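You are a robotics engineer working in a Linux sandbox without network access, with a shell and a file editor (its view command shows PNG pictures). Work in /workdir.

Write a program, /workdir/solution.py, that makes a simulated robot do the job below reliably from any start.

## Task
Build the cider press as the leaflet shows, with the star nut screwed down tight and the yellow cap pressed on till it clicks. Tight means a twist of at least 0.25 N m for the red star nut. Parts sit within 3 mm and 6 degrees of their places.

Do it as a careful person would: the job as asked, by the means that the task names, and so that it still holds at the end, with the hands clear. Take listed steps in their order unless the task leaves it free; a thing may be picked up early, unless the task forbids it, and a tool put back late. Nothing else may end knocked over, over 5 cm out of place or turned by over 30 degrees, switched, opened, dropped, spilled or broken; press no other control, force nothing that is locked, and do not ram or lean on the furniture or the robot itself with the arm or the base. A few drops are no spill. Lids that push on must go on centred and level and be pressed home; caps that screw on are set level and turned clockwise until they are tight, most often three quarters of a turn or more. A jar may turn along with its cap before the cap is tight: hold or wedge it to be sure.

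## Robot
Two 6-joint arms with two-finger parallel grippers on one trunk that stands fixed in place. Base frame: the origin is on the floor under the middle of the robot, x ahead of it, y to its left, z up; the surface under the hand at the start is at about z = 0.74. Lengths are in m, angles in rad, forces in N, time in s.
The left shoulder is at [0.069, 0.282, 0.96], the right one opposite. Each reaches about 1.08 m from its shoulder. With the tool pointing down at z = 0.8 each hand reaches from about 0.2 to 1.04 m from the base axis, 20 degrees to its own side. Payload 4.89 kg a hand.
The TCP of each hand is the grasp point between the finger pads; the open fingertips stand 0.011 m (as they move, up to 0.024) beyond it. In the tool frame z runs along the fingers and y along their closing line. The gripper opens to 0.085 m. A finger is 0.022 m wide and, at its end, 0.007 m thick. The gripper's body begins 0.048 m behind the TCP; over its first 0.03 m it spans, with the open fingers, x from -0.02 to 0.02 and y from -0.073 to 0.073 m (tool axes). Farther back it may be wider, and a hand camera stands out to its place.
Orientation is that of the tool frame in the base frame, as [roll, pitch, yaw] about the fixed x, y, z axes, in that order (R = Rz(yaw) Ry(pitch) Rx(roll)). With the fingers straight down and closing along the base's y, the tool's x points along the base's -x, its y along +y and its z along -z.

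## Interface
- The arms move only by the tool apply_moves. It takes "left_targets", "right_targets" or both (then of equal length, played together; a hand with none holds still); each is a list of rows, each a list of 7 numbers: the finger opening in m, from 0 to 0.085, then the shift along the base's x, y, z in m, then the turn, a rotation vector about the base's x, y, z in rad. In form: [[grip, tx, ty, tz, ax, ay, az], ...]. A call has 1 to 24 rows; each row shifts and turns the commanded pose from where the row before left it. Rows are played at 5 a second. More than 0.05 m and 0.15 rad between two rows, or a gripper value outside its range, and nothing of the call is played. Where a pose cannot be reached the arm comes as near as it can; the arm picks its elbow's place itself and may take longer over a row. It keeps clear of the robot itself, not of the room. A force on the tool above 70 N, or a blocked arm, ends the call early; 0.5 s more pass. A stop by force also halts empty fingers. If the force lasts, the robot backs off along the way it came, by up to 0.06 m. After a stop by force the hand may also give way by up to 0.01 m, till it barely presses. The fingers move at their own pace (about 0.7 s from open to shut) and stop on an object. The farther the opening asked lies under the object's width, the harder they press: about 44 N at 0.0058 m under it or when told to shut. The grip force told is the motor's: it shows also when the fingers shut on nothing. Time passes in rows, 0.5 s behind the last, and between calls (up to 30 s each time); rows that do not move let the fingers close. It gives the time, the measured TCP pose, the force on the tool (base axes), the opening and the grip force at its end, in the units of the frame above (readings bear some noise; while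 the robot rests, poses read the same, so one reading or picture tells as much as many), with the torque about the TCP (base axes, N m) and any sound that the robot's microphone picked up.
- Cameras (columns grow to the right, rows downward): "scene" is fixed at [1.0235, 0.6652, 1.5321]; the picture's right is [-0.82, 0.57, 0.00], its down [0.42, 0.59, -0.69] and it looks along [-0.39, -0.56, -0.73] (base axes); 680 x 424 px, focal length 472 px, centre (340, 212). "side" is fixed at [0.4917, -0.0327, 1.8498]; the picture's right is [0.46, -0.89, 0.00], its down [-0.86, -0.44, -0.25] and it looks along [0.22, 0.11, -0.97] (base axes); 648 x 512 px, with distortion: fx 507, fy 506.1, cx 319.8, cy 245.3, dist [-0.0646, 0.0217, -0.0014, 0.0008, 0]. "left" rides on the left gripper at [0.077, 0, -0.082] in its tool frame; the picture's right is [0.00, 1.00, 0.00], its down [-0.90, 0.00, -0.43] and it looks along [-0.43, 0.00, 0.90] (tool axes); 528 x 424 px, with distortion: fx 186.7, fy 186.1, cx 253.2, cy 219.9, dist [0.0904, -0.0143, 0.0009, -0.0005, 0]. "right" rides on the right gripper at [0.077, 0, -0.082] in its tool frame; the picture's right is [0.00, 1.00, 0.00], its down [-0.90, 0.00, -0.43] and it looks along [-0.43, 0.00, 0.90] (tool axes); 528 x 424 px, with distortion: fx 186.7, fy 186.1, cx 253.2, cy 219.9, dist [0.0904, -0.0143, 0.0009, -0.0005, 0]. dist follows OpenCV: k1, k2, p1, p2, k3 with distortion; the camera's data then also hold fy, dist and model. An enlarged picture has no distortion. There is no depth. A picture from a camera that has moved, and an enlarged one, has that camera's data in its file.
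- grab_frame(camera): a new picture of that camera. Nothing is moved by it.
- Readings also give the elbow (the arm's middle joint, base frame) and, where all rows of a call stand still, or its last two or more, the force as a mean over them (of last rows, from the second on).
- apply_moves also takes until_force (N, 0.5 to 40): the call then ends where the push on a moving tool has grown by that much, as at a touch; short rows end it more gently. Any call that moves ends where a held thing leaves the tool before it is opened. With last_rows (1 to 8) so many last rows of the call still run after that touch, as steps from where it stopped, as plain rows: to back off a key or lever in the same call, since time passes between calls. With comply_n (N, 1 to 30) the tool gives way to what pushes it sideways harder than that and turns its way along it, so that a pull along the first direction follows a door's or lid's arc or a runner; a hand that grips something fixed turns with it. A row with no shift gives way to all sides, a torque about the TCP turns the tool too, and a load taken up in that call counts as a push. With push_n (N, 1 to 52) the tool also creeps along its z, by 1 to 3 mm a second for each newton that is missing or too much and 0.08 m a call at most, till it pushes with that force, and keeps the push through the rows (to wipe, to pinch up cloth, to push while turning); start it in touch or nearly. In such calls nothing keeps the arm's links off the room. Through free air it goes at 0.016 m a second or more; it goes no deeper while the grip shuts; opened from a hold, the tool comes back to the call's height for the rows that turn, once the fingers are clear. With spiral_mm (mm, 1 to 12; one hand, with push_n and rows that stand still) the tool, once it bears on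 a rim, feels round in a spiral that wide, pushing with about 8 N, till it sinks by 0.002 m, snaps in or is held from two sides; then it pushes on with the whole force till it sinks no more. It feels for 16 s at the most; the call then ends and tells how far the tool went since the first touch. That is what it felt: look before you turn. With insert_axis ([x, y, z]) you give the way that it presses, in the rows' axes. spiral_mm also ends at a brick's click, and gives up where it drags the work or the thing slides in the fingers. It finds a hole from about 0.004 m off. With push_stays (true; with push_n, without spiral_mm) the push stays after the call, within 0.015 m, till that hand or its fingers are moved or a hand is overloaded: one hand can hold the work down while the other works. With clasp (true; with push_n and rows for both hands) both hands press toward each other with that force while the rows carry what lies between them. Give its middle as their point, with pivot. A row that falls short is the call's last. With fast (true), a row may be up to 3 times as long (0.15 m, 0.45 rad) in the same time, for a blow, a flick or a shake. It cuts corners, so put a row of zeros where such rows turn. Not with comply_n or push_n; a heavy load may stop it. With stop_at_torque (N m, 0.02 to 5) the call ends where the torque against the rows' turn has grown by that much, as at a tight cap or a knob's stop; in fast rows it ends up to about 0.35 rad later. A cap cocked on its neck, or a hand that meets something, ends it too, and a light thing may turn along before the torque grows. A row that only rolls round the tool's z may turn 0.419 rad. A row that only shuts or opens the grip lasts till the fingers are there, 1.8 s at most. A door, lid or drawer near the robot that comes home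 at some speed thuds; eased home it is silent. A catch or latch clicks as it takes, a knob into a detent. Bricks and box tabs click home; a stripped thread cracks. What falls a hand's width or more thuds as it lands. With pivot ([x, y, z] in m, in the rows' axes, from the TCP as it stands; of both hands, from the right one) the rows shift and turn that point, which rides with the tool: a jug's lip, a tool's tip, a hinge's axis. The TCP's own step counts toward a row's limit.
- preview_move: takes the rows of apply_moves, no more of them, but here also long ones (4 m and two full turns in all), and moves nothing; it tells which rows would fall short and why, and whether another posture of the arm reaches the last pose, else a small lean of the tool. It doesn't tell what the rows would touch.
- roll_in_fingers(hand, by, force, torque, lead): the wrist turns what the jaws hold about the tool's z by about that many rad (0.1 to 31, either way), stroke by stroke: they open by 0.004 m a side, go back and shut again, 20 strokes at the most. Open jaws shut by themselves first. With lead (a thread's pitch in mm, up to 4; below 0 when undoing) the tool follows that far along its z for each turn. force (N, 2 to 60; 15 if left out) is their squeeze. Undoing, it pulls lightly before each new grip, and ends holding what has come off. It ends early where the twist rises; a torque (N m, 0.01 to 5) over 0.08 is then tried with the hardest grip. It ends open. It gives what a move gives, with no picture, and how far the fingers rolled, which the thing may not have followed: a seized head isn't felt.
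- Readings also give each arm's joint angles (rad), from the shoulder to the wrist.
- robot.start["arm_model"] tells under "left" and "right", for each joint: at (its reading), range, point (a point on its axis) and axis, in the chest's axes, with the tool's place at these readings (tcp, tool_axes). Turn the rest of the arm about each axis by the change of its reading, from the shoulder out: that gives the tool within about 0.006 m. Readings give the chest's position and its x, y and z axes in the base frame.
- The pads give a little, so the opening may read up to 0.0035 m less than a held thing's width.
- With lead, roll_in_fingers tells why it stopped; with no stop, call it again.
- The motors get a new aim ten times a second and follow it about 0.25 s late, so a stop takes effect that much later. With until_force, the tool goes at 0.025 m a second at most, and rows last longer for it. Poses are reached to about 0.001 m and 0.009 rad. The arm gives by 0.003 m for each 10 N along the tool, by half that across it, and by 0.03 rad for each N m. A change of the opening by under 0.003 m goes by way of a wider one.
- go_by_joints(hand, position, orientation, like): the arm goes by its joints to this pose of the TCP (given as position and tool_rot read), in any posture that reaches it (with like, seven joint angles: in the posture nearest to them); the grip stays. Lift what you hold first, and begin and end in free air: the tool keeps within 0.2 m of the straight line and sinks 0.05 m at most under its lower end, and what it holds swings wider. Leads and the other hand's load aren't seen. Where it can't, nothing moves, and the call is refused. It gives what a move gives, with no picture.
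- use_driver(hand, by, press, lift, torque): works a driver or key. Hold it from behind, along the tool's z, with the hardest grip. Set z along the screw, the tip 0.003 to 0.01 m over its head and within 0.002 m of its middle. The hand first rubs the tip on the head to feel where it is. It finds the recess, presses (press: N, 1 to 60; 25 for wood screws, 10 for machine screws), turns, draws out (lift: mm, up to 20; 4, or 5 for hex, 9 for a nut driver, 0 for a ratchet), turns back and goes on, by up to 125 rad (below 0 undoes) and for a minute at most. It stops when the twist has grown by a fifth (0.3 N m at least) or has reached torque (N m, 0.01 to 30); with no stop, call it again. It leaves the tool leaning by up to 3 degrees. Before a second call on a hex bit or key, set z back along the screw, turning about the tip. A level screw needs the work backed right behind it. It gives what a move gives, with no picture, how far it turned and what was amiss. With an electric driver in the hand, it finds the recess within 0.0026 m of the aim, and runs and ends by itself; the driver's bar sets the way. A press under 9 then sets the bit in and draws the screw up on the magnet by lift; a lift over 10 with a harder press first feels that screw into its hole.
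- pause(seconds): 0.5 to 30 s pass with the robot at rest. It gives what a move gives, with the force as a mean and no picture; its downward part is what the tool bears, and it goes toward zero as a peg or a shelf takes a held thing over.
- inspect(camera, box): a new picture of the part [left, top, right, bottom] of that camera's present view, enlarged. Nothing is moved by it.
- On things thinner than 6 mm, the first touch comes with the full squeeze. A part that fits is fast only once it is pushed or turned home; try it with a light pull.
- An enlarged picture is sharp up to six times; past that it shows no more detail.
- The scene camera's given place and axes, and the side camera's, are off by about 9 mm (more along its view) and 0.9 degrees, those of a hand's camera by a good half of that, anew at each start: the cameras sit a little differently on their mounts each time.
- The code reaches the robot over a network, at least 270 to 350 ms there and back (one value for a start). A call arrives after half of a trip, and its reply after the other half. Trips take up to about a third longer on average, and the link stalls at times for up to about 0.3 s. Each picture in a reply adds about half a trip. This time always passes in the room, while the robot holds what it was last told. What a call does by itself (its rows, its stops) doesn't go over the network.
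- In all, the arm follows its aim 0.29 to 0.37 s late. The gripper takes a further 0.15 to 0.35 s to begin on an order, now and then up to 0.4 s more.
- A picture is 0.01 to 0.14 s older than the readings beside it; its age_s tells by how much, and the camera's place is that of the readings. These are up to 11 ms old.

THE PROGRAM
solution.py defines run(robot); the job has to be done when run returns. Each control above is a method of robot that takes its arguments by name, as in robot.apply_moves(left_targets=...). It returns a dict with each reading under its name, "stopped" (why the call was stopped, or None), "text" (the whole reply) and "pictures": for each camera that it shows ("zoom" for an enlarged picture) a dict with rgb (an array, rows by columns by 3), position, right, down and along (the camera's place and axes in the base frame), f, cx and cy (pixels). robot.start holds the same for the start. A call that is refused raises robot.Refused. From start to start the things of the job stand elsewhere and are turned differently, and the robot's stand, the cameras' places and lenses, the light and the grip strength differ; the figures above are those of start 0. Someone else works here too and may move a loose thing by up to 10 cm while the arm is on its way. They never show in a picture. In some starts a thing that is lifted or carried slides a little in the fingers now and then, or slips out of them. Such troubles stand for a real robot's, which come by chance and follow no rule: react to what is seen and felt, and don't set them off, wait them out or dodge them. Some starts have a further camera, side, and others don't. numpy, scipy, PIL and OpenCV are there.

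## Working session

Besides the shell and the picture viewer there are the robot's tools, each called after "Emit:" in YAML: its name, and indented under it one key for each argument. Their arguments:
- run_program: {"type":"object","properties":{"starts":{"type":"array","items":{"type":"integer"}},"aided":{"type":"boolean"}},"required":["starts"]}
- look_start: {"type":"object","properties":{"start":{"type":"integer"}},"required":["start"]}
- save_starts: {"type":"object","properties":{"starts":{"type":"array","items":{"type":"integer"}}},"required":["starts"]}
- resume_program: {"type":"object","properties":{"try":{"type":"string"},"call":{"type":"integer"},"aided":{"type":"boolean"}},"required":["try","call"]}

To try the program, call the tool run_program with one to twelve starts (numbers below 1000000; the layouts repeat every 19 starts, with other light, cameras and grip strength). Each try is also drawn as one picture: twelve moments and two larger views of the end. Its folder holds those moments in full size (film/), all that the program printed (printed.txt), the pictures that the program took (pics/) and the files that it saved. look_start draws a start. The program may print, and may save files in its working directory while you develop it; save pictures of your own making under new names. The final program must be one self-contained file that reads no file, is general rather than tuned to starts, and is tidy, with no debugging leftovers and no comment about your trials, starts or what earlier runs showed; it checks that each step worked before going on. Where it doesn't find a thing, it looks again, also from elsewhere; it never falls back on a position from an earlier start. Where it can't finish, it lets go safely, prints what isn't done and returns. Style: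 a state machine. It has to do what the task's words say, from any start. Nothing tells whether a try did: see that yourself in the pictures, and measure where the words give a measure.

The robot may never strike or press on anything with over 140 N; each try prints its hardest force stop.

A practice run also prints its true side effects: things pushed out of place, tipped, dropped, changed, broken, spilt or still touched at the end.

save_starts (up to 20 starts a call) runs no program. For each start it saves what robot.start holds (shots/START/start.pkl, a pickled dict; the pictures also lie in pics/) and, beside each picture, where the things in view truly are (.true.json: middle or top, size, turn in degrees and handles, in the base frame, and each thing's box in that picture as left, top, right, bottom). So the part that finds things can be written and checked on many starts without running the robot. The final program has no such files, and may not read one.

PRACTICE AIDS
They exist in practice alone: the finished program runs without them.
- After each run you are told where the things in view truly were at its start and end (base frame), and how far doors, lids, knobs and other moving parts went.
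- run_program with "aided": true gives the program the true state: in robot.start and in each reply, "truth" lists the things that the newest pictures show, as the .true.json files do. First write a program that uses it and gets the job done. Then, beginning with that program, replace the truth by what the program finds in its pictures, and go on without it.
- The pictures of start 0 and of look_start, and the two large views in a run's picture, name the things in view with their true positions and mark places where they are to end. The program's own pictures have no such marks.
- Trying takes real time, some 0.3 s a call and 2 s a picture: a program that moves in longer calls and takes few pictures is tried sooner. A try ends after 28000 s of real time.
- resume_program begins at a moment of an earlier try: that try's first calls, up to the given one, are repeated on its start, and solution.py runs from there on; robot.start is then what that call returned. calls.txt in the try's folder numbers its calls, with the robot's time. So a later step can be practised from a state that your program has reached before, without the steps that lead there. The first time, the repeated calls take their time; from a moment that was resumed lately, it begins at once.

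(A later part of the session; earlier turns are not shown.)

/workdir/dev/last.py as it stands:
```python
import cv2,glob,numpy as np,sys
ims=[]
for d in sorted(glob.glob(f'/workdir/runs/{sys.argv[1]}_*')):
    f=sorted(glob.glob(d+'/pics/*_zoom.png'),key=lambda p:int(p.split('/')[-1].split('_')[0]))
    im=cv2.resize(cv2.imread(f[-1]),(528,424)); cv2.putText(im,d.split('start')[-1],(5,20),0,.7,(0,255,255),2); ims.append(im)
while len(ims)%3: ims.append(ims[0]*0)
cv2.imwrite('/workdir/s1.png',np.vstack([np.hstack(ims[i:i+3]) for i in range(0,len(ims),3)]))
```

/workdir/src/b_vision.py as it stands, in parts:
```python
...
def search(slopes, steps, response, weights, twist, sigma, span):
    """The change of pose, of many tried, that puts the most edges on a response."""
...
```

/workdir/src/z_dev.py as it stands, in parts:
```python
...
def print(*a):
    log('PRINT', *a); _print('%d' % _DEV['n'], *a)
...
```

Emit:
run_program:
  starts: [3002,3004,3008,3010,3011,3012,3015,3017,3018,3019]

```text
start 3002: the program ran to its end; ended at 1159 s after 465 calls; force stops 0; side effects: none; picture: runs/025_start3002/film.png
truly, at the start (base frame, m): cider press pan middle [0.736, 0.096, 0.848], turned -86.0 degrees; slotted foot ring middle [0.518, 0.295, 0.748], turned 176.0 degrees; oak stave middle [0.671, 0.486, 0.796], turned -81.0 degrees; oak stave middle [0.678, 0.442, 0.796], turned -81.0 degrees; oak stave middle [0.684, 0.399, 0.796], turned -81.0 degrees; oak stave middle [0.691, 0.355, 0.796], turned -81.0 degrees; oak stave middle [0.698, 0.312, 0.796], turned -81.0 degrees; oak stave middle [0.724, 0.494, 0.796], turned -81.0 degrees; oak stave middle [0.731, 0.451, 0.796], turned -81.0 degrees; oak stave middle [0.738, 0.407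, 0.796], turned -81.0 degrees; oak stave middle [0.745, 0.364, 0.796], turned -81.0 degrees; oak stave middle [0.751, 0.32, 0.796], turned -81.0 degrees; top hoop middle [0.776, -0.109, 0.748], turned -8.0 degrees; pressing plate middle [0.723, -0.366, 0.785], turned -106.0 degrees; pressure block middle [0.56, 0.042, 0.751], turned -119.0 degrees; thrust ring middle [0.562, -0.16, 0.745], turned 6.0 degrees
truly, at the end (base frame, m): cider press pan middle [0.736, 0.096, 0.848], turned -86.0 degrees; slotted foot ring middle [0.748, 0.097, 0.793], turned 94.0 degrees; oak stave middle [0.807, 0.083, 0.835], turned 166.0 degrees; oak stave middle [0.788, 0.05, 0.835], turned -50.0 degrees; oak stave middle [0.805, 0.121, 0.835], turned -158.0 degrees; oak stave middle [0.752, 0.036, 0.835], turned -86.0 degrees; oak stave middle [0.78, 0.15, 0.835], turned -122.0 degrees; oak stave middle [0.716, 0.045, 0.835], turned -122.0 degrees; oak stave middle [0.744, 0.159, 0.835], turned -86.0 degrees; oak stave middle [0.691, 0.074, 0.835], turned -158.0 degrees; oak stave middle [0.708, 0.144, 0.835], turned -50.0 degrees; oak stave middle [0.689, 0.111, 0.835], turned -14.0 degrees; top hoop middle [0.748, 0.097, 0.88], turned -86.0 degrees; pressing plate middle [0.748, 0.097, 0.845], turned -72.0 degrees; pressure block middle [0.748, 0.097, 0.901], turned -86.0 degrees; thrust ring middle [0.748, 0.097, 0.917], turned 18.0 degrees
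strainer: the fingers did not close on it
top hoop: it does not seem to sit right
pressure block: the left hand lost what it held

start 3004: the program ran to its end; ended at 937 s after 403 calls; force stops 0; side effects: none; picture: runs/025_start3004/film.png
truly, at the start (base frame, m): cider press pan middle [0.498, 0.015, 0.848], turned -90.0 degrees; slotted foot ring middle [0.392, 0.216, 0.748], turned -92.0 degrees; oak stave middle [0.562, 0.373, 0.796], turned -102.0 degrees; oak stave middle [0.553, 0.33, 0.796], turned -102.0 degrees; oak stave middle [0.544, 0.287, 0.796], turned -102.0 degrees; oak stave middle [0.534, 0.244, 0.796], turned -102.0 degrees; oak stave middle [0.525, 0.201, 0.796], turned -102.0 degrees; oak stave middle [0.615, 0.361, 0.796], turned -102.0 degrees; oak stave middle [0.606, 0.318, 0.796], turned -102.0 degrees; oak stave middle [0.596, 0.275, 0.796], turned -102.0 degrees; oak stave middle [0.587, 0.232, 0.796], turned -102.0 degrees; oak stave middle [0.578, 0.189, 0.796], turned -102.0 degrees; top hoop middle [0.475, -0.187, 0.748], turned 8.0 degrees; pressing plate middle [0.581, -0.364, 0.785], turned -99.0 degrees; pressure block middle [0.32, -0.124, 0.751], turned 75.0 degrees; thrust ring middle [0.301, -0.232, 0.745], turned -5.0 degrees
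truly, at the end (base frame, m): cider press pan middle [0.498, 0.015, 0.848], turned -90.0 degrees; slotted foot ring middle [0.51, 0.015, 0.793], turned -125.0 degrees; oak stave middle [0.511, -0.046, 0.835], turned -89.0 degrees; oak stave middle [0.547, -0.034, 0.835], turned -53.0 degrees; oak stave middle [0.569, -0.003, 0.835], turned 162.0 degrees; oak stave middle [0.568, 0.035, 0.835], turned -161.0 degrees; oak stave middle [0.475, -0.035, 0.835], turned -125.0 degrees; oak stave middle [0.51, 0.076, 0.835], turned -89.0 degrees; oak stave middle [0.546, 0.065, 0.835], turned -125.0 degrees; oak stave middle [0.452, -0.004, 0.835], turned -161.0 degrees; oak stave middle [0.452, 0.034, 0.835], turned 163.0 degrees; oak stave middle [0.473, 0.064, 0.835], turned -53.0 degrees; top hoop middle [0.51, 0.017, 0.88], turned 90.0 degrees; pressing plate middle [0.509, 0.015, 0.845], turned -49.0 degrees; pressure block middle [0.51, 0.016, 0.901], turned 89.0 degrees; thrust ring middle [0.51, 0.016, 0.917], turned 22.0 degrees
stave: it does not seem to sit right

start 3008: the program ran to its end; ended at 1043 s after 434 calls; force stops 0; side effects: none; picture: runs/025_start3008/film.png
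truly, at the start (base frame, m): cider press pan middle [0.362, 0.202, 0.848], turned -160.0 degrees; slotted foot ring middle [0.429, 0.529, 0.748], turned 104.0 degrees; oak stave middle [0.541, 0.374, 0.796], turned -90.0 degrees; oak stave middle [0.541, 0.33, 0.796], turned -90.0 degrees; oak stave middle [0.541, 0.286, 0.796], turned -90.0 degrees; oak stave middle [0.541, 0.242, 0.796], turned -90.0 degrees; oak stave middle [0.541, 0.198, 0.796], turned -90.0 degrees; oak stave middle [0.595, 0.374, 0.796], turned -90.0 degrees; oak stave middle [0.595, 0.33, 0.796], turned -90.0 degrees; oak stave middle [0.595, 0.286, 0.796], turned -90.0 degrees; oak stave middle [0.595, 0.242, 0.796], turned -90.0 degrees; oak stave middle [0.595, 0.198, 0.796], turned -90.0 degrees; top hoop middle [0.543, -0.084, 0.748], turned -176.0 degrees; pressing plate middle [0.573, -0.287, 0.785], turned -160.0 degrees; pressure block middle [0.342, -0.132, 0.751], turned 46.0 degrees; thrust ring middle [0.319, -0.014, 0.745], turned 159.0 degrees
truly, at the end (base frame, m): cider press pan middle [0.362, 0.202, 0.848], turned -160.0 degrees; slotted foot ring middle [0.366, 0.19, 0.793], turned 56.0 degrees; oak stave middle [0.404, 0.142, 0.835], turned -52.0 degrees; oak stave middle [0.425, 0.173, 0.835], turned -16.0 degrees; oak stave middle [0.368, 0.129, 0.835], turned -88.0 degrees; oak stave middle [0.424, 0.211, 0.835], turned 20.0 degrees; oak stave middle [0.332, 0.139, 0.835], turned -124.0 degrees; oak stave middle [0.4, 0.241, 0.835], turned -124.0 degrees; oak stave middle [0.308, 0.169, 0.835], turned 20.0 degrees; oak stave middle [0.364, 0.251, 0.835], turned 92.0 degrees; oak stave middle [0.307, 0.206, 0.835], turned -16.0 degrees; oak stave middle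 [0.328, 0.238, 0.835], turned -52.0 degrees; top hoop middle [0.366, 0.191, 0.88], turned -160.0 degrees; pressing plate middle [0.367, 0.19, 0.845], turned -102.0 degrees; pressure block middle [0.366, 0.19, 0.901], turned 20.0 degrees; thrust ring middle [0.366, 0.19, 0.917], turned -177.0 degrees
stave: the right arm fell short of its aim
stave: the right arm fell short of its aim
star nut: it does not seem to sit right

start 3010: the program ran to its end; ended at 1507 s after 653 calls; force stops 0; side effects: none; picture: runs/025_start3010/film.png
truly, at the start (base frame, m): cider press pan middle [0.746, 0.086, 0.848], turned 80.0 degrees; slotted foot ring middle [0.629, 0.365, 0.748], turned -128.0 degrees; oak stave middle [0.802, 0.429, 0.796], turned -97.0 degrees; oak stave middle [0.797, 0.386, 0.796], turned -97.0 degrees; oak stave middle [0.791, 0.342, 0.796], turned -97.0 degrees; oak stave middle [0.785, 0.298, 0.796], turned -97.0 degrees; oak stave middle [0.78, 0.255, 0.796], turned -97.0 degrees; oak stave middle [0.856, 0.422, 0.796], turned -97.0 degrees; oak stave middle [0.85, 0.379, 0.796], turned -97.0 degrees; oak stave middle [0.844, 0.335, 0.796], turned -97.0 degrees; oak stave middle [0.839, 0.291, 0.796], turned -97.0 degrees; oak stave middle [0.833, 0.248, 0.796], turned -97.0 degrees; top hoop middle [0.78, -0.145, 0.748], turned -20.0 degrees; pressing plate middle [0.74, -0.341, 0.785], turned 178.0 degrees; pressure block middle [0.594, -0.094, 0.751], turned -56.0 degrees; thrust ring middle [0.587, -0.231, 0.745], turned -161.0 degrees
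truly, at the end (base frame, m): cider press pan middle [0.746, 0.086, 0.848], turned 80.0 degrees; slotted foot ring middle [0.735, 0.088, 0.793], turned -138.0 degrees; oak stave middle [0.722, 0.028, 0.835], turned -103.0 degrees; oak stave middle [0.759, 0.032, 0.835], turned -67.0 degrees; oak stave middle [0.788, 0.057, 0.835], turned -30.0 degrees; oak stave middle [0.795, 0.094, 0.835], turned -175.0 degrees; oak stave middle [0.78, 0.129, 0.835], turned -139.0 degrees; oak stave middle [0.682, 0.119, 0.835], turned -30.0 degrees; oak stave middle [0.71, 0.144, 0.835], turned -66.0 degrees; oak stave middle [0.748, 0.148, 0.835], turned -103.0 degrees; oak stave middle [0.689, 0.047, 0.835], turned -139.0 degrees; oak stave middle [0.674, 0.082, 0.835], turned -174.0 degrees; top hoop middle [0.736, 0.088, 0.88], turned -101.0 degrees; pressing plate middle [0.735, 0.087, 0.845], turned -131.0 degrees; pressure block middle [0.735, 0.088, 0.901], turned 79.0 degrees; thrust ring middle [0.734, 0.088, 0.917], turned -141.0 degrees
stave: it does not go onto its seat
stave: it does not go onto its seat
stave: it does not go onto its seat
pressing plate: the right hand lost what it held

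start 3011: the program ran to its end; ended at 1854 s after 676 calls; force stops 0; side effects: none; picture: runs/025_start3011/film.png
truly, at the start (base frame, m): cider press pan middle [0.698, 0.05, 0.848], turned 94.0 degrees; slotted foot ring middle [0.434, 0.053, 0.748], turned -7.0 degrees; oak stave middle [0.578, 0.371, 0.796], turned -95.0 degrees; oak stave middle [0.574, 0.328, 0.796], turned -95.0 degrees; oak stave middle [0.571, 0.284, 0.796], turned -95.0 degrees; oak stave middle [0.567, 0.24, 0.796], turned -95.0 degrees; oak stave middle [0.563, 0.196, 0.796], turned -95.0 degrees; oak stave middle [0.632, 0.367, 0.796], turned -95.0 degrees; oak stave middle [0.628, 0.323, 0.796], turned -95.0 degrees; oak stave middle [0.624, 0.279, 0.796], turned -95.0 degrees; oak stave middle [0.621, 0.235, 0.796], turned -95.0 degrees; oak stave middle [0.617, 0.191, 0.796], turned -95.0 degrees; top hoop middle [0.603, -0.165, 0.748], turned -11.0 degrees; pressing plate middle [0.634, -0.443, 0.785], turned -119.0 degrees; pressure block middle [0.408, -0.223, 0.751], turned 71.0 degrees; thrust ring middle [0.335, -0.094, 0.745], turned -6.0 degrees
truly, at the end (base frame, m): cider press pan middle [0.698, 0.05, 0.848], turned 94.0 degrees; slotted foot ring middle [0.686, 0.049, 0.793], turned -14.0 degrees; oak stave middle [0.746, 0.033, 0.835], turned 166.0 degrees; oak stave middle [0.726, 0.001, 0.835], turned -50.0 degrees; oak stave middle [0.743, 0.072, 0.835], turned -158.0 degrees; oak stave middle [0.69, -0.013, 0.835], turned -86.0 degrees; oak stave middle [0.719, 0.101, 0.835], turned -122.0 degrees; oak stave middle [0.653, -0.003, 0.835], turned -122.0 degrees; oak stave middle [0.682, 0.11, 0.835], turned -86.0 degrees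; oak stave middle [0.629, 0.026, 0.835], turned -158.0 degrees; oak stave middle [0.646, 0.096, 0.835], turned -50.0 degrees; oak stave middle [0.626, 0.063, 0.835], turned -14.0 degrees; top hoop middle [0.687, 0.049, 0.88], turned 94.0 degrees; pressing plate middle [0.686, 0.048, 0.846], turned -65.0 degrees; pressure block middle [0.686, 0.05, 0.901], turned 94.0 degrees; thrust ring middle [0.686, 0.049, 0.917], turned 7.0 degrees
strainer: it does not seem to sit right
star nut: the fingers did not close on it
strainer: it seems to have shifted
star nut: the fingers did not close on it
star nut: the fingers did not close on it
star nut: the fingers did not close on it
star nut: the fingers did not close on it
star nut: the fingers did not close on it
star nut: the fingers did not close on it
star nut: the fingers did not close on it
star nut: the fingers did not close on it
star nut: the fingers did not close on it
star nut: the fingers did not close on it
star nut: the fingers did not close on it
Not done: star nut, yellow cap

start 3012: the program ran to its end; ended at 978 s after 413 calls; force stops 0; side effects: none; picture: runs/025_start3012/film.png
truly, at the start (base frame, m): cider press pan middle [0.648, 0.065, 0.848], turned -90.0 degrees; slotted foot ring middle [0.515, 0.324, 0.748], turned -96.0 degrees; oak stave middle [0.738, 0.451, 0.796], turned -100.0 degrees; oak stave middle [0.731, 0.408, 0.796], turned -100.0 degrees; oak stave middle [0.724, 0.364, 0.796], turned -100.0 degrees; oak stave middle [0.716, 0.321, 0.796], turned -100.0 degrees; oak stave middle [0.709, 0.278, 0.796], turned -100.0 degrees; oak stave middle [0.792, 0.442, 0.796], turned -100.0 degrees; oak stave middle [0.784, 0.399, 0.796], turned -100.0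 degrees; oak stave middle [0.777, 0.355, 0.796], turned -100.0 degrees; oak stave middle [0.77, 0.312, 0.796], turned -100.0 degrees; oak stave middle [0.762, 0.269, 0.796], turned -100.0 degrees; top hoop middle [0.695, -0.172, 0.748], turned -23.0 degrees; pressing plate middle [0.728, -0.413, 0.785], turned 28.0 degrees; pressure block middle [0.576, -0.363, 0.751], turned 145.0 degrees; thrust ring middle [0.509, -0.259, 0.745], turned 9.0 degrees
truly, at the end (base frame, m): cider press pan middle [0.648, 0.065, 0.848], turned -90.0 degrees; slotted foot ring middle [0.66, 0.064, 0.793], turned 162.0 degrees; oak stave middle [0.696, 0.114, 0.835], turned -127.0 degrees; oak stave middle [0.66, 0.003, 0.835], turned -91.0 degrees; oak stave middle [0.719, 0.083, 0.835], turned -163.0 degrees; oak stave middle [0.718, 0.045, 0.835], turned 162.0 degrees; oak stave middle [0.696, 0.014, 0.835], turned -54.0 degrees; oak stave middle [0.602, 0.083, 0.835], turned -19.0 degrees; oak stave middle [0.624, 0.114, 0.835], turned -54.0 degrees; oak stave middle [0.602, 0.046, 0.835], turned -162.0 degrees; oak stave middle [0.624, 0.015, 0.835], turned -126.0 degrees; oak stave middle [0.661, 0.126, 0.835], turned -90.0 degrees; top hoop middle [0.66, 0.066, 0.88], turned 90.0 degrees; pressing plate middle [0.66, 0.064, 0.845], turned 78.0 degrees; pressure block middle [0.66, 0.065, 0.901], turned -90.0 degrees; thrust ring middle [0.659, 0.065, 0.917], turned 40.0 degrees
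stave: it does not seem to sit right
top hoop: it does not seem to sit right
yellow cap: the left arm finds no clear way

start 3015: the program ran to its end; ended at 1014 s after 427 calls; force stops 0; side effects: none; picture: runs/025_start3015/film.png
truly, at the start (base frame, m): cider press pan middle [0.765, 0.002, 0.848], turned -87.0 degrees; slotted foot ring middle [0.575, 0.224, 0.748], turned 37.0 degrees; oak stave middle [0.742, 0.361, 0.796], turned -96.0 degrees; oak stave middle [0.737, 0.317, 0.796], turned -96.0 degrees; oak stave middle [0.733, 0.273, 0.796], turned -96.0 degrees; oak stave middle [0.728, 0.229, 0.796], turned -96.0 degrees; oak stave middle [0.723, 0.186, 0.796], turned -96.0 degrees; oak stave middle [0.796, 0.355, 0.796], turned -96.0 degrees; oak stave middle [0.791, 0.311, 0.796], turned -96.0 degrees; oak stave middle [0.786, 0.267, 0.796], turned -96.0 degrees; oak stave middle [0.781, 0.223, 0.796], turned -96.0 degrees; oak stave middle [0.776, 0.18, 0.796], turned -96.0 degrees; top hoop middle [0.796, -0.226, 0.748], turned -22.0 degrees; pressing plate middle [0.814, -0.441, 0.785], turned 92.0 degrees; pressure block middle [0.584, 0.0, 0.751], turned -67.0 degrees; thrust ring middle [0.549, -0.158, 0.745], turned -135.0 degrees
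truly, at the end (base frame, m): cider press pan middle [0.765, 0.002, 0.848], turned -88.0 degrees; slotted foot ring middle [0.777, 0.002, 0.793], turned -15.0 degrees; oak stave middle [0.815, -0.046, 0.835], turned -52.0 degrees; oak stave middle [0.836, -0.014, 0.835], turned -15.0 degrees; oak stave middle [0.835, 0.023, 0.835], turned -159.0 degrees; oak stave middle [0.78, -0.06, 0.835], turned -88.0 degrees; oak stave middle [0.81, 0.053, 0.835], turned -123.0 degrees; oak stave middle [0.774, 0.063, 0.835], turned -87.0 degrees; oak stave middle [0.743, -0.05, 0.835], turned -123.0 degrees; oak stave middle [0.719, -0.02, 0.835], turned -159.0 degrees; oak stave middle [0.738, 0.049, 0.835], turned -51.0 degrees; oak stave middle [0.717, 0.017, 0.835], turned -15.0 degrees; top hoop middle [0.777, 0.001, 0.88], turned -88.0 degrees; pressing plate middle [0.776, 0.002, 0.845], turned 124.0 degrees; pressure block middle [0.777, 0.001, 0.901], turned -88.0 degrees; thrust ring middle [0.777, 0.002, 0.917], turned -142.0 degrees
stave: a place is out of the left arm's reach
top hoop: it does not seem to sit right

start 3017: the program ran to its end; ended at 924 s after 398 calls; force stops 0; side effects: none; picture: runs/025_start3017/film.png
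truly, at the start (base frame, m): cider press pan middle [0.648, -0.035, 0.848], turned -90.0 degrees; slotted foot ring middle [0.583, 0.189, 0.748], turned 66.0 degrees; oak stave middle [0.738, 0.308, 0.796], turned -68.0 degrees; oak stave middle [0.754, 0.267, 0.796], turned -68.0 degrees; oak stave middle [0.771, 0.227, 0.796], turned -68.0 degrees; oak stave middle [0.787, 0.186, 0.796], turned -68.0 degrees; oak stave middle [0.803, 0.145, 0.796], turned -68.0 degrees; oak stave middle [0.788, 0.328, 0.796], turned -68.0 degrees; oak stave middle [0.804, 0.288, 0.796], turned -68.0 degrees; oak stave middle [0.821, 0.247, 0.796], turned -68.0 degrees; oak stave middle [0.837, 0.206, 0.796], turned -68.0 degrees; oak stave middle [0.854, 0.165, 0.796], turned -68.0 degrees; top hoop middle [0.64, -0.261, 0.748], turned -18.0 degrees; pressing plate middle [0.662, -0.443, 0.785], turned 5.0 degrees; pressure block middle [0.473, -0.211, 0.751], turned 97.0 degrees; thrust ring middle [0.447, -0.345, 0.745], turned -108.0 degrees
truly, at the end (base frame, m): cider press pan middle [0.648, -0.035, 0.848], turned -90.0 degrees; slotted foot ring middle [0.66, -0.035, 0.793], turned 53.0 degrees; oak stave middle [0.695, -0.086, 0.835], turned -55.0 degrees; oak stave middle [0.718, -0.056, 0.835], turned 161.0 degrees; oak stave middle [0.718, -0.018, 0.835], turned -163.0 degrees; oak stave middle [0.697, 0.013, 0.835], turned -128.0 degrees; oak stave middle [0.662, 0.026, 0.835], turned -91.0 degrees; oak stave middle [0.658, -0.097, 0.835], turned -91.0 degrees; oak stave middle [0.622, -0.084, 0.835], turned -128.0 degrees; oak stave middle [0.601, -0.053, 0.835], turned -163.0 degrees; oak stave middle [0.602, -0.015, 0.835], turned 161.0 degrees; oak stave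 middle [0.625, 0.015, 0.835], turned -55.0 degrees; top hoop middle [0.658, -0.035, 0.88], turned 89.0 degrees; pressing plate middle [0.659, -0.035, 0.845], turned 55.0 degrees; pressure block middle [0.66, -0.036, 0.901], turned 90.0 degrees; thrust ring middle [0.66, -0.035, 0.917], turned -77.0 degrees
stave: it does not seem to sit right
top hoop: it does not seem to sit right

start 3018: the program ran to its end; ended at 873 s after 378 calls; force stops 0; side effects: none; picture: runs/025_start3018/film.png
truly, at the start (base frame, m): cider press pan middle [0.76, -0.037, 0.848], turned -92.0 degrees; slotted foot ring middle [0.614, 0.328, 0.748], turned -80.0 degrees; oak stave middle [0.917, 0.289, 0.796], turned -127.0 degrees; oak stave middle [0.891, 0.253, 0.796], turned -127.0 degrees; oak stave middle [0.864, 0.218, 0.796], turned -127.0 degrees; oak stave middle [0.838, 0.183, 0.796], turned -127.0 degrees; oak stave middle [0.811, 0.148, 0.796], turned -127.0 degrees; oak stave middle [0.96, 0.256, 0.796], turned -127.0 degrees; oak stave middle [0.934, 0.221, 0.796], turned -127.0 degrees; oak stave middle [0.908, 0.186, 0.796], turned -127.0 degrees; oak stave middle [0.881, 0.151, 0.796], turned -127.0 degrees; oak stave middle [0.855, 0.115, 0.796], turned -127.0 degrees; top hoop middle [0.742, -0.265, 0.748], turned -69.0 degrees; pressing plate middle [0.756, -0.493, 0.785], turned -7.0 degrees; pressure block middle [0.551, -0.264, 0.751], turned 120.0 degrees; thrust ring middle [0.545, 0.015, 0.745], turned 99.0 degrees
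truly, at the end (base frame, m): cider press pan middle [0.76, -0.037, 0.848], turned -92.0 degrees; slotted foot ring middle [0.772, -0.038, 0.793], turned -127.0 degrees; oak stave middle [0.774, 0.023, 0.835], turned -92.0 degrees; oak stave middle [0.77, -0.099, 0.835], turned -91.0 degrees; oak stave middle [0.831, -0.02, 0.835], turned -164.0 degrees; oak stave middle [0.807, -0.088, 0.835], turned -55.0 degrees; oak stave middle [0.83, -0.058, 0.835], turned -19.0 degrees; oak stave middle [0.714, -0.018, 0.835], turned -20.0 degrees; oak stave middle [0.737, 0.013, 0.835], turned -56.0 degrees; oak stave middle [0.713, -0.056, 0.835], turned -164.0 degrees; oak stave middle [0.735, -0.087, 0.835], turned -128.0 degrees; oak stave middle [0.809, 0.011, 0.835], turned -128.0 degrees; top hoop middle [0.772, -0.038, 0.88], turned -92.0 degrees; pressing plate middle [0.773, -0.038, 0.845], turned 41.0 degrees; pressure block middle [0.772, -0.038, 0.901], turned -92.0 degrees; thrust ring middle [0.772, -0.037, 0.917], turned 108.0 degrees

start 3019: the program ran to its end; ended at 958 s after 402 calls; force stops 0; side effects: none; picture: runs/025_start3019/film.png
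truly, at the start (base frame, m): cider press pan middle [0.685, 0.02, 0.848], turned -89.0 degrees; slotted foot ring middle [0.615, 0.204, 0.748], turned -92.0 degrees; oak stave middle [0.852, 0.384, 0.796], turned -116.0 degrees; oak stave middle [0.833, 0.345, 0.796], turned -116.0 degrees; oak stave middle [0.814, 0.305, 0.796], turned -116.0 degrees; oak stave middle [0.794, 0.266, 0.796], turned -116.0 degrees; oak stave middle [0.775, 0.226, 0.796], turned -116.0 degrees; oak stave middle [0.901, 0.361, 0.796], turned -116.0 degrees; oak stave middle [0.881, 0.321, 0.796], turned -116.0 degrees; oak stave middle [0.862, 0.282, 0.796], turned -116.0 degrees; oak stave middle [0.843, 0.242, 0.796], turned -116.0 degrees; oak stave middle [0.824, 0.203, 0.796], turned -116.0 degrees; top hoop middle [0.716, -0.206, 0.748], turned -32.0 degrees; pressing plate middle [0.718, -0.417, 0.785], turned 79.0 degrees; pressure block middle [0.496, -0.005, 0.751], turned 100.0 degrees; thrust ring middle [0.555, -0.237, 0.745], turned 36.0 degrees
truly, at the end (base frame, m): cider press pan middle [0.685, 0.02, 0.848], turned -89.0 degrees; slotted foot ring middle [0.697, 0.02, 0.793], turned -124.0 degrees; oak stave middle [0.731, 0.071, 0.835], turned -124.0 degrees; oak stave middle [0.699, -0.041, 0.835], turned -88.0 degrees; oak stave middle [0.755, 0.041, 0.835], turned -160.0 degrees; oak stave middle [0.735, -0.029, 0.835], turned -52.0 degrees; oak stave middle [0.756, 0.003, 0.835], turned 164.0 degrees; oak stave middle [0.638, 0.038, 0.835], turned 164.0 degrees; oak stave middle [0.659, 0.069, 0.835], turned -52.0 degrees; oak stave middle [0.639, 0.0, 0.835], turned -160.0 degrees; oak stave middle [0.695, 0.082, 0.835], turned -88.0 degrees; oak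 stave middle [0.662, -0.031, 0.835], turned -124.0 degrees; top hoop middle [0.698, 0.021, 0.88], turned 92.0 degrees; pressing plate middle [0.698, 0.021, 0.845], turned 130.0 degrees; pressure block middle [0.697, 0.02, 0.901], turned 91.0 degrees; thrust ring middle [0.696, 0.02, 0.917], turned 67.0 degrees
pressing plate: it is not where it was
```

```bash
cd /workdir; wc -l runs/025_start3011/calls.txt; sed -n '395,412p' runs/025_start3011/calls.txt | cut -c1-220; cat dev/pg.py; ls runs/025_start3011/pics/*_zoom.png | wc -l;  python3 dev/pg.py 025_start3011 -- 2>/dev/null | head -1
```

```text
676 runs/025_start3011/calls.txt
395 946.6 s inspect
396 950.9 s apply_moves
397 951.2 s inspect
398 965.7 s apply_moves
399 966.1 s inspect
400 967.7 s apply_moves
401 969.0 s apply_moves
402 971.2 s apply_moves
403 972.8 s apply_moves
404 974.2 s apply_moves
405 979.8 s apply_moves
406 985.1 s apply_moves
407 990.3 s apply_moves
408 990.6 s inspect
409 995.0 s apply_moves
410 995.4 s inspect
411 999.7 s apply_moves
412 1000.1 s inspect
import sys,glob,cv2,numpy as np
run=sys.argv[1]; F=sorted(glob.glob(f'/workdir/runs/{run}/pics/*_zoom.png'))
idx=[]
for a in sys.argv[2:]:
    if ':' in a: lo,hi=a.split(':'); idx+=list(range(len(F)))[int(lo):int(hi) if hi else None]
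    else: idx.append(int(a))
ims=[]
for i in idx:
    im=cv2.resize(cv2.imread(F[i]),(360,289),interpolation=cv2.INTER_AREA); cv2.putText(im,'%d %s'%(i,F[i].split('/')[-1][:3]),(3,14),0,.5,(0,255,255),1); ims.append(im)
while len(ims)%4: ims.append(ims[0]*0)
cv2.imwrite('/workdir/s1.png',np.vstack([np.hstack(ims[k:k+4]) for k in range(0,len(ims),4)])); print(len(F))
205
```

```bash
cd /workdir && python3 - <<'E'
import cv2,glob,numpy as np
f=sorted(glob.glob('/workdir/runs/025_start3011/pics/*_zoom.png'),key=lambda p:int(p.split('/')[-1].split('_')[0]))
ims=[cv2.resize(cv2.imread(p),(396,318)) for p in f[-10:]]
cv2.imwrite('/workdir/s1.png',np.vstack([np.hstack(ims[:5]),np.hstack(ims[5:])]))
E
```

```text
(no output)
```

View /workdir/s1.png

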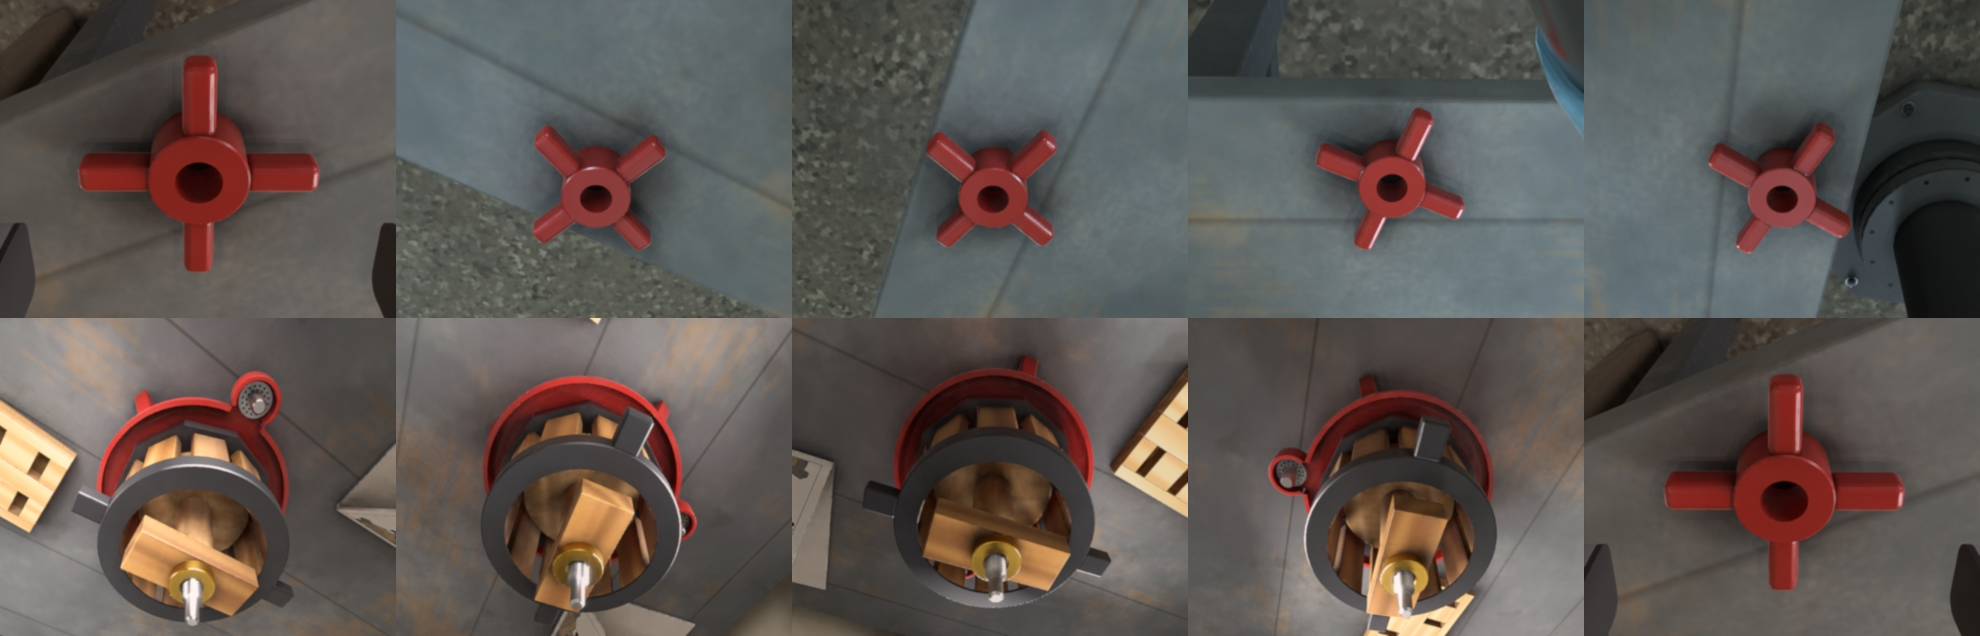

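```bash
cd /workdir && python3 - <<'E'
import glob,re,collections
W=collections.defaultdict(list)
for f in sorted(glob.glob('runs/0*/log.txt')):
    cur=None
    for l in open(f):
        if l.startswith('=='): cur=l.split('  ')[0][8:] if l.startswith('== pick') else None
        elif cur and 'plan detour' in l: cur=None
        elif cur and ' n1 g0 ' in l:
            m=re.search(r' w(\S+) gf(\d+)',l); W[cur].append((float(m[1]),int(m[2]))); cur=None
for k,v in W.items():
    v=sorted(x for x in v if x[0]>1); print(k,len(v),v[:5],v[len(v)//2],v[-3:])
E
cat > solution.py <<'E'
def run(robot):
    s = robot.start
    print({k: s[k] for k in s if k.startswith(('left_', 'right_')) and k.split('_', 1)[1] in ('width', 'grasp_force', 'position', 'contact_force')})
E
sed -n '380,404p' runs/025_start3011/calls.txt | tr '\n' ';'
```

```text
strainer 26 [(11.3, 35), (11.6, 22), (11.6, 24), (11.6, 31), (11.6, 34)] (11.9, 24) [(12.2, 26), (12.2, 33), (12.3, 31)]
foot ring 28 [(21.7, 20), (21.7, 34), (21.8, 30), (21.8, 32), (21.8, 35)] (22.0, 22) [(22.2, 30), (22.2, 35), (22.3, 23)]
stave 237 [(10.5, 19), (10.5, 31), (10.5, 33), (10.5, 34), (10.6, 19)] (11.1, 25) [(11.6, 20), (11.6, 24), (11.6, 31)]
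pressing plate 25 [(33.3, 24), (33.3, 24), (33.5, 25), (33.5, 30), (33.5, 31)] (33.8, 24) [(34.1, 24), (34.1, 26), (34.2, 34)]
pressure block 27 [(35.7, 20), (35.7, 26), (35.7, 26), (35.7, 35), (35.8, 23)] (36.0, 24) [(36.2, 25), (36.2, 33), (36.2, 40)]
thrust ring 23 [(33.1, 23), (33.1, 24), (33.3, 20), (33.4, 21), (33.4, 22)] (33.5, 39) [(34.0, 36), (34.0, 36), (34.2, 30)]
star nut 23 [(75.7, 20), (75.7, 31), (75.8, 21), (75.8, 23), (75.8, 35)] (76.0, 24) [(76.2, 30), (76.2, 36), (76.3, 24)]
yellow cap 24 [(19.4, 26), (19.5, 21), (19.5, 35), (19.6, 22), (19.6, 31)] (19.8, 33) [(20.1, 30), (20.1, 34), (20.2, 35)]
top hoop 16 [(17.8, 22), (17.8, 34), (17.9, 20), (17.9, 32), (17.9, 35)] (18.0, 33) [(18.2, 24), (18.2, 34), (18.4, 31)]
380 905.8 s apply_moves;381 906.2 s inspect;382 910.6 s apply_moves;383 911.1 s inspect;384 915.5 s apply_moves;385 915.9 s inspect;386 920.4 s apply_moves;387 920.7 s inspect;388 929.6 s apply_moves;389 933.4 s apply_moves;390 937.0 s apply_moves;391 937.5 s inspect;392 941.6 s apply_moves;393 942.0 s inspect;394 946.2 s apply_moves;395 946.6 s inspect;396 950.9 s apply_moves;397 951.2 s inspect;398 965.7 s apply_moves;399 966.1 s inspect;400 967.7 s apply_moves;401 969.0 s apply_moves;402 971.2 s apply_moves;403 972.8 s apply_moves;404 974.2 s apply_moves;
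```

Emit:
resume_program:
  try: "025_start3011"
  call: 402

```text
start 3011: the program ran to its end; ended at 971 s after 0 calls; force stops 0; side effects: none; picture: runs/026_start3011/film.png
truly, at the start (base frame, m): cider press pan middle [0.698, 0.05, 0.848], turned 94.0 degrees; slotted foot ring middle [0.434, 0.053, 0.748], turned -7.0 degrees; oak stave middle [0.578, 0.371, 0.796], turned -95.0 degrees; oak stave middle [0.574, 0.328, 0.796], turned -95.0 degrees; oak stave middle [0.571, 0.284, 0.796], turned -95.0 degrees; oak stave middle [0.567, 0.24, 0.796], turned -95.0 degrees; oak stave middle [0.563, 0.196, 0.796], turned -95.0 degrees; oak stave middle [0.632, 0.367, 0.796], turned -95.0 degrees; oak stave middle [0.628, 0.323, 0.796], turned -95.0 degrees; oak stave middle [0.624, 0.279, 0.796], turned -95.0 degrees; oak stave middle [0.621, 0.235, 0.796], turned -95.0 degrees; oak stave middle [0.617, 0.191, 0.796], turned -95.0 degrees; top hoop middle [0.603, -0.165, 0.748], turned -11.0 degrees; pressing plate middle [0.634, -0.443, 0.785], turned -119.0 degrees; pressure block middle [0.408, -0.223, 0.751], turned 71.0 degrees; thrust ring middle [0.335, -0.094, 0.745], turned -6.0 degrees
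truly, at the end (base frame, m): cider press pan middle [0.698, 0.05, 0.848], turned 94.0 degrees; slotted foot ring middle [0.686, 0.049, 0.793], turned -14.0 degrees; oak stave middle [0.746, 0.033, 0.835], turned 166.0 degrees; oak stave middle [0.726, 0.001, 0.835], turned -50.0 degrees; oak stave middle [0.743, 0.072, 0.835], turned -158.0 degrees; oak stave middle [0.69, -0.013, 0.835], turned -86.0 degrees; oak stave middle [0.719, 0.101, 0.835], turned -122.0 degrees; oak stave middle [0.653, -0.003, 0.835], turned -122.0 degrees; oak stave middle [0.682, 0.11, 0.835], turned -86.0 degrees; oak stave middle [0.629, 0.026, 0.835], turned -158.0 degrees; oak stave middle [0.646, 0.096, 0.835], turned -50.0 degrees; oak stave middle [0.626, 0.063, 0.835], turned -14.0 degrees; top hoop middle [0.687, 0.049, 0.88], turned 94.0 degrees; pressing plate middle [0.686, 0.048, 0.846], turned -65.0 degrees; pressure block middle [0.686, 0.05, 0.901], turned 94.0 degrees; thrust ring middle [0.686, 0.049, 0.917], turned 7.0 degrees
{'left_position': [0.3351, -0.4096, 0.8066], 'left_contact_force': [-0.1, 0.2, -0.1], 'left_width': 0.0002, 'left_grasp_force': 22.8, 'right_position': [0.3996, -0.6803, 1.1587], 'right_contact_force': [0.0, 0.1, -0.3], 'right_width': 0.085, 'right_grasp_force': 0.1}
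```

```bash
cd /workdir && cp dev/final_025.py solution.py; python3 dev/last.py 025
```

```text
(no output)
```

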